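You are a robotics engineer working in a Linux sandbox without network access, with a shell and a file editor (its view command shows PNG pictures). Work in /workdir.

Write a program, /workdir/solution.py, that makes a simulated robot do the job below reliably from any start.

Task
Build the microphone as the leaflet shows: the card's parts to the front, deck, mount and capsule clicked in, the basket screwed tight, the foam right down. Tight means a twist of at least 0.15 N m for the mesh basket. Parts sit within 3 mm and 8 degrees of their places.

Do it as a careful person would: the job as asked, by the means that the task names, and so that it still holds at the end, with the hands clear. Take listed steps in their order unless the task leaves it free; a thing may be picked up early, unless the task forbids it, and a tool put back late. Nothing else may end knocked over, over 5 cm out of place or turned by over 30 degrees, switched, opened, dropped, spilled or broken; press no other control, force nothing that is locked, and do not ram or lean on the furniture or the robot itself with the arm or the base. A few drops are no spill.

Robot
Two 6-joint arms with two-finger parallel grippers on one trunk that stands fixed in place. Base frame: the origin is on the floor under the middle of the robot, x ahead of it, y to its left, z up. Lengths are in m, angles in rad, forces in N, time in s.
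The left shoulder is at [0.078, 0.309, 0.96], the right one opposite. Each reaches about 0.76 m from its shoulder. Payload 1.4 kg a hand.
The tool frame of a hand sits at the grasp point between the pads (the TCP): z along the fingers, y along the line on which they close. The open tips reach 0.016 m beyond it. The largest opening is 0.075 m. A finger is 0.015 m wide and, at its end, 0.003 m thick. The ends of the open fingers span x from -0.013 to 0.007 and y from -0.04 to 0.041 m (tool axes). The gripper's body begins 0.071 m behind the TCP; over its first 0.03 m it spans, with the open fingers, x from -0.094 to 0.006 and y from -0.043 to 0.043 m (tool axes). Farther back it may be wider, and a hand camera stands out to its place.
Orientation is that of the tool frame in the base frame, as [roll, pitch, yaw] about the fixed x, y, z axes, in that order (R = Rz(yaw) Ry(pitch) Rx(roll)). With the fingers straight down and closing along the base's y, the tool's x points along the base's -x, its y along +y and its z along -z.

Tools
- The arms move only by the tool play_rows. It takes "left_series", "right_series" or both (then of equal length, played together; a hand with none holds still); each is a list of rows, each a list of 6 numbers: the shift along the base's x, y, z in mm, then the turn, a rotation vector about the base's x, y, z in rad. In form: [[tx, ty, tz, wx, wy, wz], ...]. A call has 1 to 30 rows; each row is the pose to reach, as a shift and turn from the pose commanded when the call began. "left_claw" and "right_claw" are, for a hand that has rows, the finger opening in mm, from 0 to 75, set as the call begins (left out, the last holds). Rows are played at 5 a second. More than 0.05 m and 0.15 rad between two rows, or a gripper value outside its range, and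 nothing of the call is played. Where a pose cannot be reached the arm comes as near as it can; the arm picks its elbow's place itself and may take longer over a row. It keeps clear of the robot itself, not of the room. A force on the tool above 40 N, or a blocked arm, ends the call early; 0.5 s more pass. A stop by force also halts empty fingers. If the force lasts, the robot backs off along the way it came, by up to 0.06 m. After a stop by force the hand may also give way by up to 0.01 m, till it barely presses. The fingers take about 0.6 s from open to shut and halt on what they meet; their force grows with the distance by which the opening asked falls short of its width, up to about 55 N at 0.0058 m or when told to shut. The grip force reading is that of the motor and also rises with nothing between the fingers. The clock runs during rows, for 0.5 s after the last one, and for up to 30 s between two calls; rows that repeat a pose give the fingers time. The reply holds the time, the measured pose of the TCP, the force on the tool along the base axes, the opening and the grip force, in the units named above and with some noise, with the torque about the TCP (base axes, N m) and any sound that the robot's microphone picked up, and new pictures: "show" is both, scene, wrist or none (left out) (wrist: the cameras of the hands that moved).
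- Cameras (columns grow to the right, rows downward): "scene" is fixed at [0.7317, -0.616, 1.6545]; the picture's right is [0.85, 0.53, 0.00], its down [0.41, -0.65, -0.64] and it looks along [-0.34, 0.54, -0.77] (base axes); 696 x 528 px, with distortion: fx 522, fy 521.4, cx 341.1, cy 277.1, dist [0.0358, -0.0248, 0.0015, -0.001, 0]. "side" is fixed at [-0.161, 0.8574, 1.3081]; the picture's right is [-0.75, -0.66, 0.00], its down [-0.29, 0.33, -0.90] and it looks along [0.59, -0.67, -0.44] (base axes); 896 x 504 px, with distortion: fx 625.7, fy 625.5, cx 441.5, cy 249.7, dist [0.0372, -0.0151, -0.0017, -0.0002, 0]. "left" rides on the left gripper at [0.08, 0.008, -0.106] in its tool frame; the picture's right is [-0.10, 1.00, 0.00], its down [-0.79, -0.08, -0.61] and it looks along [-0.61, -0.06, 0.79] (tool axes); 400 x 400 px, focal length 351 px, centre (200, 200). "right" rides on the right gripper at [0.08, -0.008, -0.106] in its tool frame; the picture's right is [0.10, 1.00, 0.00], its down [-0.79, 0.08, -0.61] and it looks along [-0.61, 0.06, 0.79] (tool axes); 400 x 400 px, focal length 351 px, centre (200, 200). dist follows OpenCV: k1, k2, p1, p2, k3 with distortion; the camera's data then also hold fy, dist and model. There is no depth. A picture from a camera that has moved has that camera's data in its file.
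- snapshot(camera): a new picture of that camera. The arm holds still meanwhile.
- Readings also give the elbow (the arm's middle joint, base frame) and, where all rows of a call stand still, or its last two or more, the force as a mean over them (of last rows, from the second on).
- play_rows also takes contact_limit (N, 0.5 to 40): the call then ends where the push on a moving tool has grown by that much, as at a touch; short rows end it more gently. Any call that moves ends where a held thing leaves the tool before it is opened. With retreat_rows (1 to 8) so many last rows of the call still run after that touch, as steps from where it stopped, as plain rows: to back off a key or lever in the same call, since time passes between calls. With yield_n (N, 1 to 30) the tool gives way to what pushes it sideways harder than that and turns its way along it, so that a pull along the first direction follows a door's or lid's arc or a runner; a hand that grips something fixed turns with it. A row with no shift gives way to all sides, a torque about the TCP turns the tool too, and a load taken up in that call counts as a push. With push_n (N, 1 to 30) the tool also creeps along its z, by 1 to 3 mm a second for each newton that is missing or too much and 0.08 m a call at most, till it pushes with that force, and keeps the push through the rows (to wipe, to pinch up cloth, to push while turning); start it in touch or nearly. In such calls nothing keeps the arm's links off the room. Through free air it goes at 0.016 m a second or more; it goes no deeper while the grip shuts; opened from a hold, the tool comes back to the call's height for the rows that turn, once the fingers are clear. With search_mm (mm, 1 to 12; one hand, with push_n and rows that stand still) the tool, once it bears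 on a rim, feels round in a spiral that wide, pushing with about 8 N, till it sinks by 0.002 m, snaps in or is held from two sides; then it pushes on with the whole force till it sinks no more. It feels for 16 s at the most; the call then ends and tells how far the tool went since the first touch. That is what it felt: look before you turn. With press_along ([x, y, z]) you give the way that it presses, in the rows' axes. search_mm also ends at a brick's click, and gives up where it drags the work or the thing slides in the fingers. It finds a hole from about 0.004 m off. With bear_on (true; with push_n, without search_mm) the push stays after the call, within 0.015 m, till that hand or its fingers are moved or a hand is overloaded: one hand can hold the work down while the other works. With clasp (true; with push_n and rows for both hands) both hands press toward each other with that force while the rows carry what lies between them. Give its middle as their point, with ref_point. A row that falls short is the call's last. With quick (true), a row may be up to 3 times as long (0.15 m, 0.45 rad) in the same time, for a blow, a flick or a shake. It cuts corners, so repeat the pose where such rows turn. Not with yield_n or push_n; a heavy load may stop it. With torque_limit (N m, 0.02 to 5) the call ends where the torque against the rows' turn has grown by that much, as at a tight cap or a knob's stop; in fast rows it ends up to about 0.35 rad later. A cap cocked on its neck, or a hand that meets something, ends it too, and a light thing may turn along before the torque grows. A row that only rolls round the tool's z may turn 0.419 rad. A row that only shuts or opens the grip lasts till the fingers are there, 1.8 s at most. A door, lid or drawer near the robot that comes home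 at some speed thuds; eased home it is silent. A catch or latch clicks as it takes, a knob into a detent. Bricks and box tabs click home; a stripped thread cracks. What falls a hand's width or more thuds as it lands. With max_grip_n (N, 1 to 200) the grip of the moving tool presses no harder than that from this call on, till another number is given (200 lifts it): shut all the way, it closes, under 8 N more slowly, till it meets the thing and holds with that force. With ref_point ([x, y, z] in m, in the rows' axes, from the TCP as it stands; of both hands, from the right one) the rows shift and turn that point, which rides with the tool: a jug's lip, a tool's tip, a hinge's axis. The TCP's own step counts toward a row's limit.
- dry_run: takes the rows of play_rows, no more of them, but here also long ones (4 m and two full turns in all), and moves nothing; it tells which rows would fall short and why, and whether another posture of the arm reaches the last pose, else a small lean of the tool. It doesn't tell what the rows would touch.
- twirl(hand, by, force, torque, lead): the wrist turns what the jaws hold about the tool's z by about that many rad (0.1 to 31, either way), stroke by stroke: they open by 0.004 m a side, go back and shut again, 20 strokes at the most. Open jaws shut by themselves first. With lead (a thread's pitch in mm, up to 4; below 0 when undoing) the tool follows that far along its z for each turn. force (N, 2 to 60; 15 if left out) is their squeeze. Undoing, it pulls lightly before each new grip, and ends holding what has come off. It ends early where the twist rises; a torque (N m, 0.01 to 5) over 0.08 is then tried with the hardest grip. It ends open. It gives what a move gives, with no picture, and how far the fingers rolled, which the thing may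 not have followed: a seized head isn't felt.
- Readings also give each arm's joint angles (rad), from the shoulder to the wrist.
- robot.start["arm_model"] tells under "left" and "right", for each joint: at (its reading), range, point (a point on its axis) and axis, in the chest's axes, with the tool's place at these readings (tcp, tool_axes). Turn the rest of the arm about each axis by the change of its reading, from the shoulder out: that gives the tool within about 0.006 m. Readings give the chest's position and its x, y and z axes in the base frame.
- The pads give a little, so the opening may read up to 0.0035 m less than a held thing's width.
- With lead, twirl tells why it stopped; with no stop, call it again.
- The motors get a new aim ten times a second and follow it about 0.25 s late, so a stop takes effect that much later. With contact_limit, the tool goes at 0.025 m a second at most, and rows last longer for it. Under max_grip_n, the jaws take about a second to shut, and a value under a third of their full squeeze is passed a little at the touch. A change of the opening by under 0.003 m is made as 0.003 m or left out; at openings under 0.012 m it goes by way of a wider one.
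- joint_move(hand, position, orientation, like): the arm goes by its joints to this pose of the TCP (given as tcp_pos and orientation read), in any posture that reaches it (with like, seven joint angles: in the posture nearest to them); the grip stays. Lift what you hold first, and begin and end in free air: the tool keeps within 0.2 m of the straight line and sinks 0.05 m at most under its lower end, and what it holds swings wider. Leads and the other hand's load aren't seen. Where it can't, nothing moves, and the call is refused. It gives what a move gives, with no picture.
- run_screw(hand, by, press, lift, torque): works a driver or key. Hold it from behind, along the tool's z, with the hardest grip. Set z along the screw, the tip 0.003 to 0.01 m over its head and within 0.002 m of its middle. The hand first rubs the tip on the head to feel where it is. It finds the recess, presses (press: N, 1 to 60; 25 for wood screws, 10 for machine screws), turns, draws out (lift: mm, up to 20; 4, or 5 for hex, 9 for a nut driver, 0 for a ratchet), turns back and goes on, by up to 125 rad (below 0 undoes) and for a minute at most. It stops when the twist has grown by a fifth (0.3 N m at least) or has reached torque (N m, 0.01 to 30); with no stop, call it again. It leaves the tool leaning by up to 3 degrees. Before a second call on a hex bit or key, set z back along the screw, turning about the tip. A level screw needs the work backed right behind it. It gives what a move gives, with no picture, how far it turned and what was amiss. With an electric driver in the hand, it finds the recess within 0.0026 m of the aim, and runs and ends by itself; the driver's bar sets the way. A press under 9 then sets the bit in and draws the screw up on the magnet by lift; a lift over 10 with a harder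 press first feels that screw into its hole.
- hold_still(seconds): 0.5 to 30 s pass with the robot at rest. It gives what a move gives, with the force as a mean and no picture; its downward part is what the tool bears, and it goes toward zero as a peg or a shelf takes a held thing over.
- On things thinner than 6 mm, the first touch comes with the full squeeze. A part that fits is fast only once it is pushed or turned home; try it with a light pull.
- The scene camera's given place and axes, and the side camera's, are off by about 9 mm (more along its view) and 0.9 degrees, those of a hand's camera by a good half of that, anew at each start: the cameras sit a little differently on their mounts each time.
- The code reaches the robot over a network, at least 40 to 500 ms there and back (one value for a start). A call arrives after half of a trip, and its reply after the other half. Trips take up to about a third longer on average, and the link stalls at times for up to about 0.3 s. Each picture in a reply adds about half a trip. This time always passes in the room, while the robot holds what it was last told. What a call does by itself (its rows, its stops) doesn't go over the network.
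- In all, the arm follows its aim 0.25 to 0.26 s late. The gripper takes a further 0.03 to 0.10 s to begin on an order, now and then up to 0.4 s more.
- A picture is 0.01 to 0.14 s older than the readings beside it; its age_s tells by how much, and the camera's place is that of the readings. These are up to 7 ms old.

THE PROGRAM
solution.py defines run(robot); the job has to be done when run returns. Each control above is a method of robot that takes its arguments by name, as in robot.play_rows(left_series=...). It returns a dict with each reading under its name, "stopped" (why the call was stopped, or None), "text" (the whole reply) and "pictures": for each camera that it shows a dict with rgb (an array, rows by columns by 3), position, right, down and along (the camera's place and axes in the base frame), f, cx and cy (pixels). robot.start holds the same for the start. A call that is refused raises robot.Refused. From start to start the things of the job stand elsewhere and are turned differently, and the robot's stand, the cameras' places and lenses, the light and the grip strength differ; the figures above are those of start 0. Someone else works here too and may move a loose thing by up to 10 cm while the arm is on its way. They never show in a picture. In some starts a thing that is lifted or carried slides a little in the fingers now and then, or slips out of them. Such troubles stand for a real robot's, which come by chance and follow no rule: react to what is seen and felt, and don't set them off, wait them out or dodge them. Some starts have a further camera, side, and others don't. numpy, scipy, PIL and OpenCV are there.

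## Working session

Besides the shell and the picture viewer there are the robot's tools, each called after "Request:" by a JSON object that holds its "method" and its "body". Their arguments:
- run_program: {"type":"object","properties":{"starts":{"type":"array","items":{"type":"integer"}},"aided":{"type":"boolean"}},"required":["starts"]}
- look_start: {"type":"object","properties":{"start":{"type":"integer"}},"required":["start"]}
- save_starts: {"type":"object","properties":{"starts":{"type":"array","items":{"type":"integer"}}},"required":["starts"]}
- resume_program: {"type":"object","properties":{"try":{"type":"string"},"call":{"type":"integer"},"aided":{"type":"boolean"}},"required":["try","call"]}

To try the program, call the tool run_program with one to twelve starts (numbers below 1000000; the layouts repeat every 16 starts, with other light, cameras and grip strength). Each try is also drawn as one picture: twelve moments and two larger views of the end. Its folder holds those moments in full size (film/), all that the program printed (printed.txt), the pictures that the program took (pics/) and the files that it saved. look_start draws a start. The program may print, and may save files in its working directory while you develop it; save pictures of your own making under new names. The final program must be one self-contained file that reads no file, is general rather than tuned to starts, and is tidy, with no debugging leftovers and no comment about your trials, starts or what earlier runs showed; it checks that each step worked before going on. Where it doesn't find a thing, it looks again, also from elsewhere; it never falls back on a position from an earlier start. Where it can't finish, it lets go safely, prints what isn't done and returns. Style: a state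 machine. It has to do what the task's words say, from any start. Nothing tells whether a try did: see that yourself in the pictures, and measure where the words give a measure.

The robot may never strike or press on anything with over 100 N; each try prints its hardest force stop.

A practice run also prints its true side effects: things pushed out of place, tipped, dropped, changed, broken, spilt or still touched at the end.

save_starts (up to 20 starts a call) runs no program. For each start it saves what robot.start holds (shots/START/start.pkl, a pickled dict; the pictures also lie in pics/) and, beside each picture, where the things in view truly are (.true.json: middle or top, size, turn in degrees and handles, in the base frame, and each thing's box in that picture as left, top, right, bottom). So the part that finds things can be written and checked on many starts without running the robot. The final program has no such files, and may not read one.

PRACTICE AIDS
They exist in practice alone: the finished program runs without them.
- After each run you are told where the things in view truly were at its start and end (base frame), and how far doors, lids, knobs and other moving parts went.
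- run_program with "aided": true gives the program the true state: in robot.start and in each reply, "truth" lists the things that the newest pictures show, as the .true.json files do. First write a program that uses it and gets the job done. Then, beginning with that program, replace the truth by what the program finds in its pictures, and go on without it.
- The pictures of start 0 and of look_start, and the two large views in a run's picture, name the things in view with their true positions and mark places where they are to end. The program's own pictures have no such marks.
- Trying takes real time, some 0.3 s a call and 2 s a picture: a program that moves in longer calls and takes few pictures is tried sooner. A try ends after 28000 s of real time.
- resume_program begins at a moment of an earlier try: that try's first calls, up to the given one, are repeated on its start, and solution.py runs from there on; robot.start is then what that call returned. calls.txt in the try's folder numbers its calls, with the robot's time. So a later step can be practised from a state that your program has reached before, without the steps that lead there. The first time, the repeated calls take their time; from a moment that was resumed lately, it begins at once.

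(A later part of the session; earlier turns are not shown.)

View /tmp/m.png

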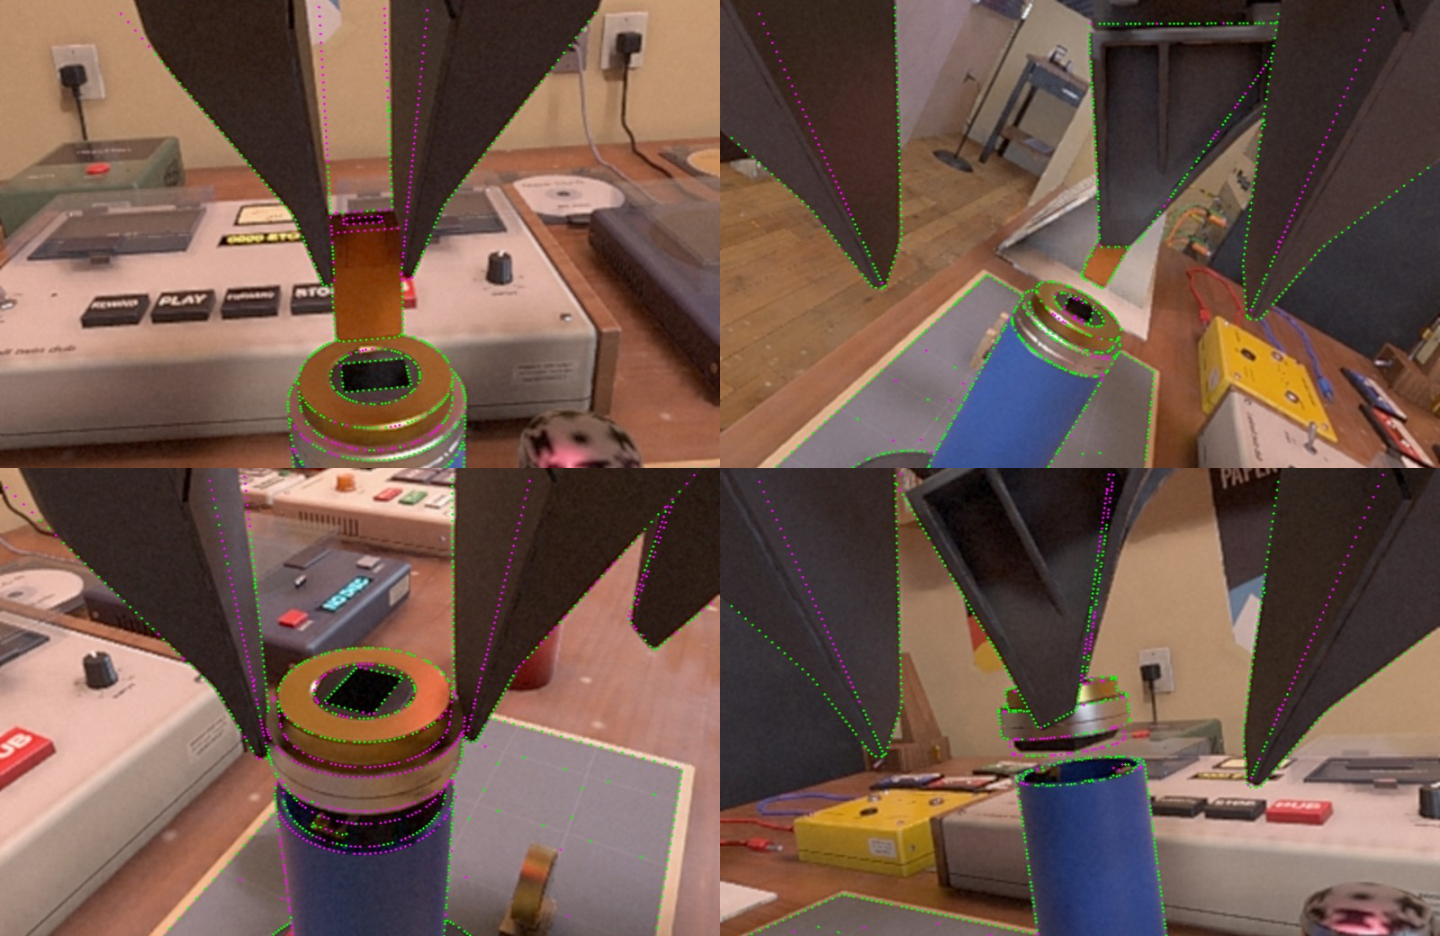

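```bash
cd /workdir && sed -n 1,30p src/m4_shapes.py | cut -c1-170 && grep -n "^[A-Z_]* = " src/m4_shapes.py | cut -c1-100 | tail -22 && cat dev/replay.py && cat src/m3_plan.py
```

```text
# ----------------------------------------------------------------------------- shapes

# Colours as log(red/green), log(blue/green), log(brightness) and local contrast, taken against
# the mat's colour: their middle and their spread.
MAT_COLOUR = np.array([116., 93, 97])
COLOURS = {
    "any": None,
    "mat": ((0, 0, 0.05, 0.01), (0.06, 0.07, 0.25, 0.03)),
    "wood": ((0.15, -0.37, 0.2, 0.12), (0.1, 0.12, 0.45, 0.1)),
    "table": ((0.39, -0.36, -0.05, 0.02), (0.11, 0.11, 0.32, 0.04)),
    "finger": ((0.1, -0.12, -0.8, 0.03), (0.12, 0.12, 0.4, 0.05)),
    "black": ((0.1, 0.01, -0.7, 0.04), (0.12, 0.08, 0.45, 0.07)),
    "hole": ((0.18, 0, -1.7, 0.22), (0.16, 0.1, 0.45, 0.12)),
    "green": ((-0.55, -0.53, -0.25, 0.04), (0.27, 0.15, 0.4, 0.06)),
    "blue": ((-0.44, 0.64, -0.27, 0.03), (0.2, 0.16, 0.38, 0.05)),
    "orange": ((0.57, -0.97, -0.1, 0.07), (0.14, 0.27, 0.35, 0.07)),
    "red": ((0.9, -0.07, -0.2, 0.02), (0.35, 0.1, 0.5, 0.04)),
    "label": ((0.85, -0.08, 0, 0.11), (0.5, 0.12, 0.45, 0.07)),
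    "brass": ((0.36, -0.8, -0.35, 0.1), (0.24, 0.4, 0.45, 0.09)),
    "steel": ((0.08, -0.07, -0.17, 0.12), (0.17, 0.11, 0.5, 0.09)),
    "mesh": ((0.09, -0.06, -0.38, 0.2), (0.18, 0.1, 0.5, 0.1)),
    "white": ((0, -0.1, 0.55, 0.18), (0.13, 0.1, 0.4, 0.09)),
    "paper": ((0.04, -0.14, 0.35, 0.04), (0.11, 0.1, 0.5, 0.07)),
    "slot": ((0.8, -1.15, -0.55, 0.3), (0.2, 0.3, 0.35, 0.08)),
    "yellow": ((0.19, -1.0, -0.2, 0.12), (0.14, 0.35, 0.4, 0.08)),
}
MATERIALS = list(COLOURS)

7:MAT_COLOUR = np.array([116., 93, 97])
8:COLOURS = {
29:MATERIALS = list(COLOURS)
117:FINGERS = {side: finger_shape(side) for side in (-1, 1)}
118:MAT_HALF = np.array([0.094, 0.274])
119:MAT_GRID = np.array([0.047, 0.04893])
120:BOARD = Shape(cuboid("mat", 93.6, 273.9, (-1, 0), 0.006), cuboid("wood", 100, 280, (-9, -0.05), 
122:RACK = Shape(cuboid("wood", 6.6, 21, (0, 9.4)),
124:HOLDER = Shape(cuboid("wood", 9, 12, (0, 11.6)))
125:LEAFLET = Shape(cuboid("paper", 96.5, 210, (0, 1.5), 0.006), sheet([(-96.5, 1.5), (-95, 1.5), (5
129:FOOT = Shape(drum("black", 56, 0, 11.5, sides=64), drum("steel", 9, 11.5, 27),
133:CARD = Shape(cuboid("green", 16, 1.2, (0, 66)), cuboid("steel", 9, (-12.4, -1.2), (6, 22)),
136:TUBE = Shape(drum("blue", 22.9, 0, 79.7), drum("any", 20.8, -0.05, 1), drum("any", 20.8, 78.7, 7
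137:DECK = Shape(drum("black", 20.3, 0, 6), drum("steel", 22.8, 6, 15.2), drum("brass", 19.6, 15.2, 
139:MOUNT = Shape(Solid("orange", np.array([(a * (8 - cut), b * (5.5 - cut), z) for a in (-1, 1) for
142:CAPSULE = Shape(drum("brass", 16, -4.8, 4.8, frame((0, 0, 0.0273), about(X, np.pi / 2))),
144:BASKET = Shape(drum("steel", 22.9, 0, 14), lathed("mesh", [(22.5, 14), (22.5, 60), (20.5, 65), (
146:FOAM = Shape(lathed("red", [(28.8, 0), (28.8, 50), (26.2, 58.2), (17.4, 63.2)]))
"""usage: replay.py RUN [STATEFILE]: feeds a logged run's replies to the current code (as long as its calls are the same)."""
import glob,pickle,sys,os
for _f in sorted(glob.glob('/workdir/src/m*.py')): exec(compile(open(_f).read(),_f,'exec'))
os.makedirs('/tmp/rp',exist_ok=True);os.chdir('/tmp/rp')
exec(compile(open('/workdir/dev/trace.py').read(),'trace','exec'))
class Diverged(BaseException): pass
class Replay:
    class Refused(Exception): pass
    def __init__(s,run,state=None,strict=True):
        s.d=pickle.load(open(f'/workdir/runs/{run}/log.pkl','rb'));s.n=0 if state is None else state['calls']-s.d['base'];s.strict=strict
        s.start=s.d['log'][s.n-1]['reply'] if s.n else s.d['start']
    def __getattr__(s,name):
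        def f(**k):
            if s.n>=len(s.d['log']): raise Diverged('end')
            l=s.d['log'][s.n];s.n+=1
            if l['name']!=name or set(k)!=set(l['args']) or s.strict and any(np.shape(k[x])!=np.shape(l['args'][x]) for x in k): raise Diverged(s.n+s.d['base'])
            return l['reply']
        return f
def state_of(run,name): return pickle.load(open(glob.glob(f'/workdir/runs/{run}/c{name}*.state')[0],'rb'))
def job_at(run,name,strict=True):
    s=state_of(run,name);job=JOB[0]=Job(Replay(run,s,strict));return job,restore(job,s)
def play(job,state):
    try: job.run(state)
    except Diverged as e: print('diverged',e)
if __name__=='__main__' and len(sys.argv)>1 and sys.argv[0].endswith('replay.py'):
    if len(sys.argv)>2: play(*job_at(sys.argv[1],sys.argv[2]))
    else: JOB[0]=Job(Replay(sys.argv[1]));play(JOB[0],State.SURVEY)
    print(open('/tmp/rp/trace.txt').read())


# ----------------------------------------------------------------------------- keeping clear

TABLE, MAT = 0.76, 0.769
FINGER_TIP, FINGER_FRONT = 0.0162, 0.0068
FINGER_LEVELS = np.array([16.2, 12, 8, 3.5, -1, -5.5, -10, -16, -24, -36, -51, -66]) / 1e3


class Block:
    """A box, or a cylinder about its z axis, that is in the way."""

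    def __init__(self, pose, half, round_=False):
        self.pose, self.half, self.round = pose, np.asarray(half, float), round_

    def moved(self, pose):
        return Block(pose @ self.pose, self.half, self.round)

    def top(self):
        return self.pose[2, 3] + np.abs(self.pose[2, :3]) @ self.half

    def skin(self):
        """Points on the block's edges and sides."""
        if self.round:
            angle = np.linspace(0, 2 * np.pi, 6 + int(self.half[0] / 0.003), endpoint=False)
            ring = np.c_[np.cos(angle), np.sin(angle)]
        else:
            ring = np.array(list(itertools.product((-1, 0, 1), repeat=2)))
        levels = np.linspace(-1, 1, 2 + int(self.half[2] / 0.015))
        return transform(self.pose, np.array([(*point, z) for point in ring for z in levels]) * self.half)

    def distance(self, points):
        local = np.abs((points - self.pose[:3, 3]) @ self.pose[:3, :3])
        if self.round:
            beyond = np.stack([norm(local[..., :2]), local[..., 2]], -1) - self.half[1:]
        else:
            beyond = local - self.half
        return norm(np.maximum(beyond, 0)) + np.minimum(beyond.max(-1), 0)


def box_between(low, high, pose=np.eye(4)):
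    low, high = np.array(low), np.array(high)
    return Block(pose @ frame((low + high) / 2), (high - low) / 2)


ROBOT_STAND = [box_between((-0.15, -0.45, 0), (0.13, 0.45, 0.91)), Block(frame((0, 0, 1)), (0.06, 0.06, 1), True)]
TABLE_TOP = box_between((0.2, -1, 0), (1.2, 1, TABLE))


def finger_back(z):
    return -0.0067 - 0.695 * (FINGER_TIP - z)


def finger_thickness(z):
    return np.interp(z, [-0.064, -0.0097, FINGER_TIP], [0.0295, 0.007, 0.0025])


def finger_balls(opening):
    """Points on the edges and faces of both fingers, as balls of no size in the tool frame."""
    balls = []
    for z, side in itertools.product(FINGER_LEVELS, (-1, 1)):
        inner, outer = side * opening / 2, side * (opening / 2 + finger_thickness(z))
        balls += [(x, inner, z, 0) for x in np.linspace(finger_back(z), FINGER_FRONT, 3 if z > -0.02 else 5)]
        balls += [(FINGER_FRONT, outer, z, 0), (finger_back(z), (inner + outer) / 2, z, 0)]
    return np.array(balls)


def hand_balls(arm):
    """Balls that cover the gripper's body and its camera, in the tool frame."""
    camera = transform(arm.mount, [0, 0, -0.011])
    balls = [(x, y, -0.087, 0.018) for x in (-0.08, -0.055, -0.03, -0.006) for y in (-0.04, -0.013, 0.013, 0.04)]
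    balls += [(-0.044, 0, z, 0.042) for z in (-0.12, -0.15)] + [(*camera, 0.032)]
    balls += [(*point, 0.017) for point in np.linspace([-0.005, 0, -0.15], camera, 4)[:-1]]
    return np.array(balls)


def placed_balls(arm, q, balls):
    """Centres and radii of the given tool-frame balls, followed by those that cover the arm's links."""
    tool, places, _ = chain(q)
    links = [places[..., a, None, :] + (places[..., b, None, :] - places[..., a, None, :]) * t[:, None]
             for a, b, t in ((1, 2, np.linspace(0.3, 1, 4)), (2, 3, np.linspace(0.2, 1, 5)), (3, 4, np.ones(1)))]
    centres = np.concatenate([transform(tool, balls[:, :3]), *links], -2)
    return transform(arm.base(), centres), np.r_[balls[:, 3], [0.05] * 7, [0.043] * 3]


class Space:
    """The room as one arm meets it, with a given finger opening and load."""

    def __init__(self, arm, blocks, other=None, opening=None, load=None):
        self.arm, self.blocks = arm, blocks
        self.balls = np.vstack([finger_balls(arm.opening if opening is None else opening), hand_balls(arm)]
                               + ([] if load is None else [load]))
        self.other = other

    def clearance(self, q):
        q = np.asarray(q)
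        if q.ndim > 1 and len(q) > 1000:
            return np.concatenate([self.clearance(part) for part in np.array_split(q, 1 + len(q) // 1000)])
        centres, radii = placed_balls(self.arm, q, self.balls)
        gap = np.full(q.shape[:-1], 0.05)
        for group in (radii == 0, radii > 0):
            points = centres[..., group, :]
            middle = points.mean(-2)
            reach = norm(points - middle[..., None, :]).max(-1) + radii[group].max()
            for block in self.blocks:
                near = block.distance(middle) - reach < gap
                gap[near] = np.minimum(gap[near], (block.distance(points[near]) - radii[group]).min(-1))
        outer = centres[..., :-10, :]
        for block in ROBOT_STAND:
            gap = np.minimum(gap, (block.distance(outer) - radii[:-10]).min(-1))
        own = norm(outer[..., ::4, None, :] - centres[..., None, -10:-3, :]) - radii[:-10:4, None] - radii[-10:-3]
        gap = np.minimum(gap, own.min((-1, -2)) + 0.01)
        if self.other is not None:
            coarse = (radii > 0) | (np.arange(len(radii)) % 4 == 0)
            a, b = centres[..., coarse, :], self.other[0]
            apart = np.sqrt(np.maximum((a * a).sum(-1)[..., None] + (b * b).sum(-1) - 2 * a @ b.T, 0))
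            gap = np.minimum(gap, (apart - radii[coarse, None] - self.other[1]).min((-1, -2)) - 0.012)
        return gap

    def is_free(self, a, b, margin):
        """Whether the straight joint path keeps the margin, which may be less close to its ends."""
        t = np.linspace(0, 1, 3 + int(travel(a, b) / 0.014))
        gaps = self.clearance(a + (b - a) * t[:, None])
        along = t * travel(a, b)
        needed = np.minimum(margin, np.minimum(gaps[0] + 0.2 * along, gaps[-1] + 0.2 * along[::-1]) - 0.002)
        return bool(np.all(gaps >= needed))

    def exits(self, q):
        """Joint angles with the hand raised or drawn back from where it is at q."""
        pose = self.arm.pose(q)
        ways = np.array([Z, -pose[:3, 2], unit(Z - pose[:3, 2]), unit(Z - X)])
        exits, room = self.arm.solve(shifted(pose, np.vstack([ways * distance for distance in (0.03, 0.07, 0.12)])))
        return exits[room > 0.02]

    def route(self, start, goal, margin=0.025):
        """Corners of a free joint path from start to goal, or None."""
        if self.is_free(start, goal, margin):
            return [start, goal]
        random = np.random.default_rng(0)
        spread = random.uniform(0.08, 0.45, (400, 1))
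        vias = start + (goal - start) * random.uniform(0, 1, (400, 1)) + random.normal(size=(400, 6)) * spread
        vias += np.array([0, -0.35, 0, 0.1, 0, 0]) * random.uniform(0, 5, (400, 1)) * spread
        vias = np.clip(vias, JOINT_LOW + 0.08, JOINT_HIGH - 0.08)
        vias = vias[self.clearance(vias) > margin + 0.003]
        vias = vias[np.argsort(travel(start, vias) + travel(vias, goal))]
        nodes = np.vstack([start, goal, self.exits(start), self.exits(goal), vias[:15], vias[15::12]])
        lengths = travel(nodes[:, None], nodes[None]) + 0.04
        tried = set()
        while len(tried) < 400:
            before = dijkstra(lengths, indices=0, return_predecessors=True)[1]
            if before[1] < 0:
                break
            path = [1]
            while path[-1]:
                path.append(before[path[-1]])
            for a, b in zip(path[1:], path):
                if (a, b) not in tried and not self.is_free(nodes[a], nodes[b], margin):
                    lengths[a, b] = lengths[b, a] = np.inf
                tried.add((a, b))
                if np.isinf(lengths[a, b]):
                    break
            else:
                return list(nodes[path[::-1]])
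        return self.route(start, goal, margin / 2) if margin > 0.015 else None


def travel(a, b):
    """Roughly how far the hand goes between two sets of joint angles."""
    return norm((np.asarray(b) - a) * [0.5, 0.5, 0.42, 0.26, 0.2, 0.13])


def sampled(corners, step):
    """A joint path cut into rows, slower at both ends."""
    lengths = np.r_[0, np.cumsum([travel(a, b) for a, b in zip(corners, corners[1:])])]
    t = np.linspace(0, 1, 3 + int(1.3 * lengths[-1] / step))[1:]
    along = (0.4 * t + 0.6 * t * t * (3 - 2 * t)) * lengths[-1]
    return np.stack([np.interp(along, lengths, column) for column in np.transpose(corners)], -1)


def camera_poses(arm, target, distances, pixel, count=1500):
    """Reachable joint angles at which the hand's camera has the target at that pixel, and the lines of sight."""
    random = np.random.default_rng(1)
    azimuth = heading(target - SHOULDER[arm.hand]) + random.uniform(-1.2, 1.2, count)
    axes = tool_axes(azimuth, random.uniform(-0.5, 1.6, count), random.uniform(-1.5, 1.5, count))
    seat = arm.camera_seat()
    ray = seat[:3, :3] @ unit([*((np.array(pixel) - 200) / 351), 1])
    spot = seat[:3, 3] + ray * random.uniform(*distances, (count, 1))
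    q, room = arm.solve(frame(target - (axes @ spot[..., None])[..., 0], axes))
    return q[room > 0.05], (axes @ ray)[room > 0.05]
```

```bash
cd /workdir && python3 -c "
import cv2,numpy as np
R='runs/024_start11/'
a=cv2.imread(R+'ex0132.jpg'); b=cv2.imread(R+'ex0079.jpg'); c=cv2.imread(R+'ex0139.jpg')
im=np.vstack([a[:600],np.hstack([b[:600],c[:600]])])
cv2.imwrite('/tmp/m.png',cv2.resize(im,None,fx=.75,fy=.75,interpolation=cv2.INTER_AREA))"
```

```text
(no output)
```

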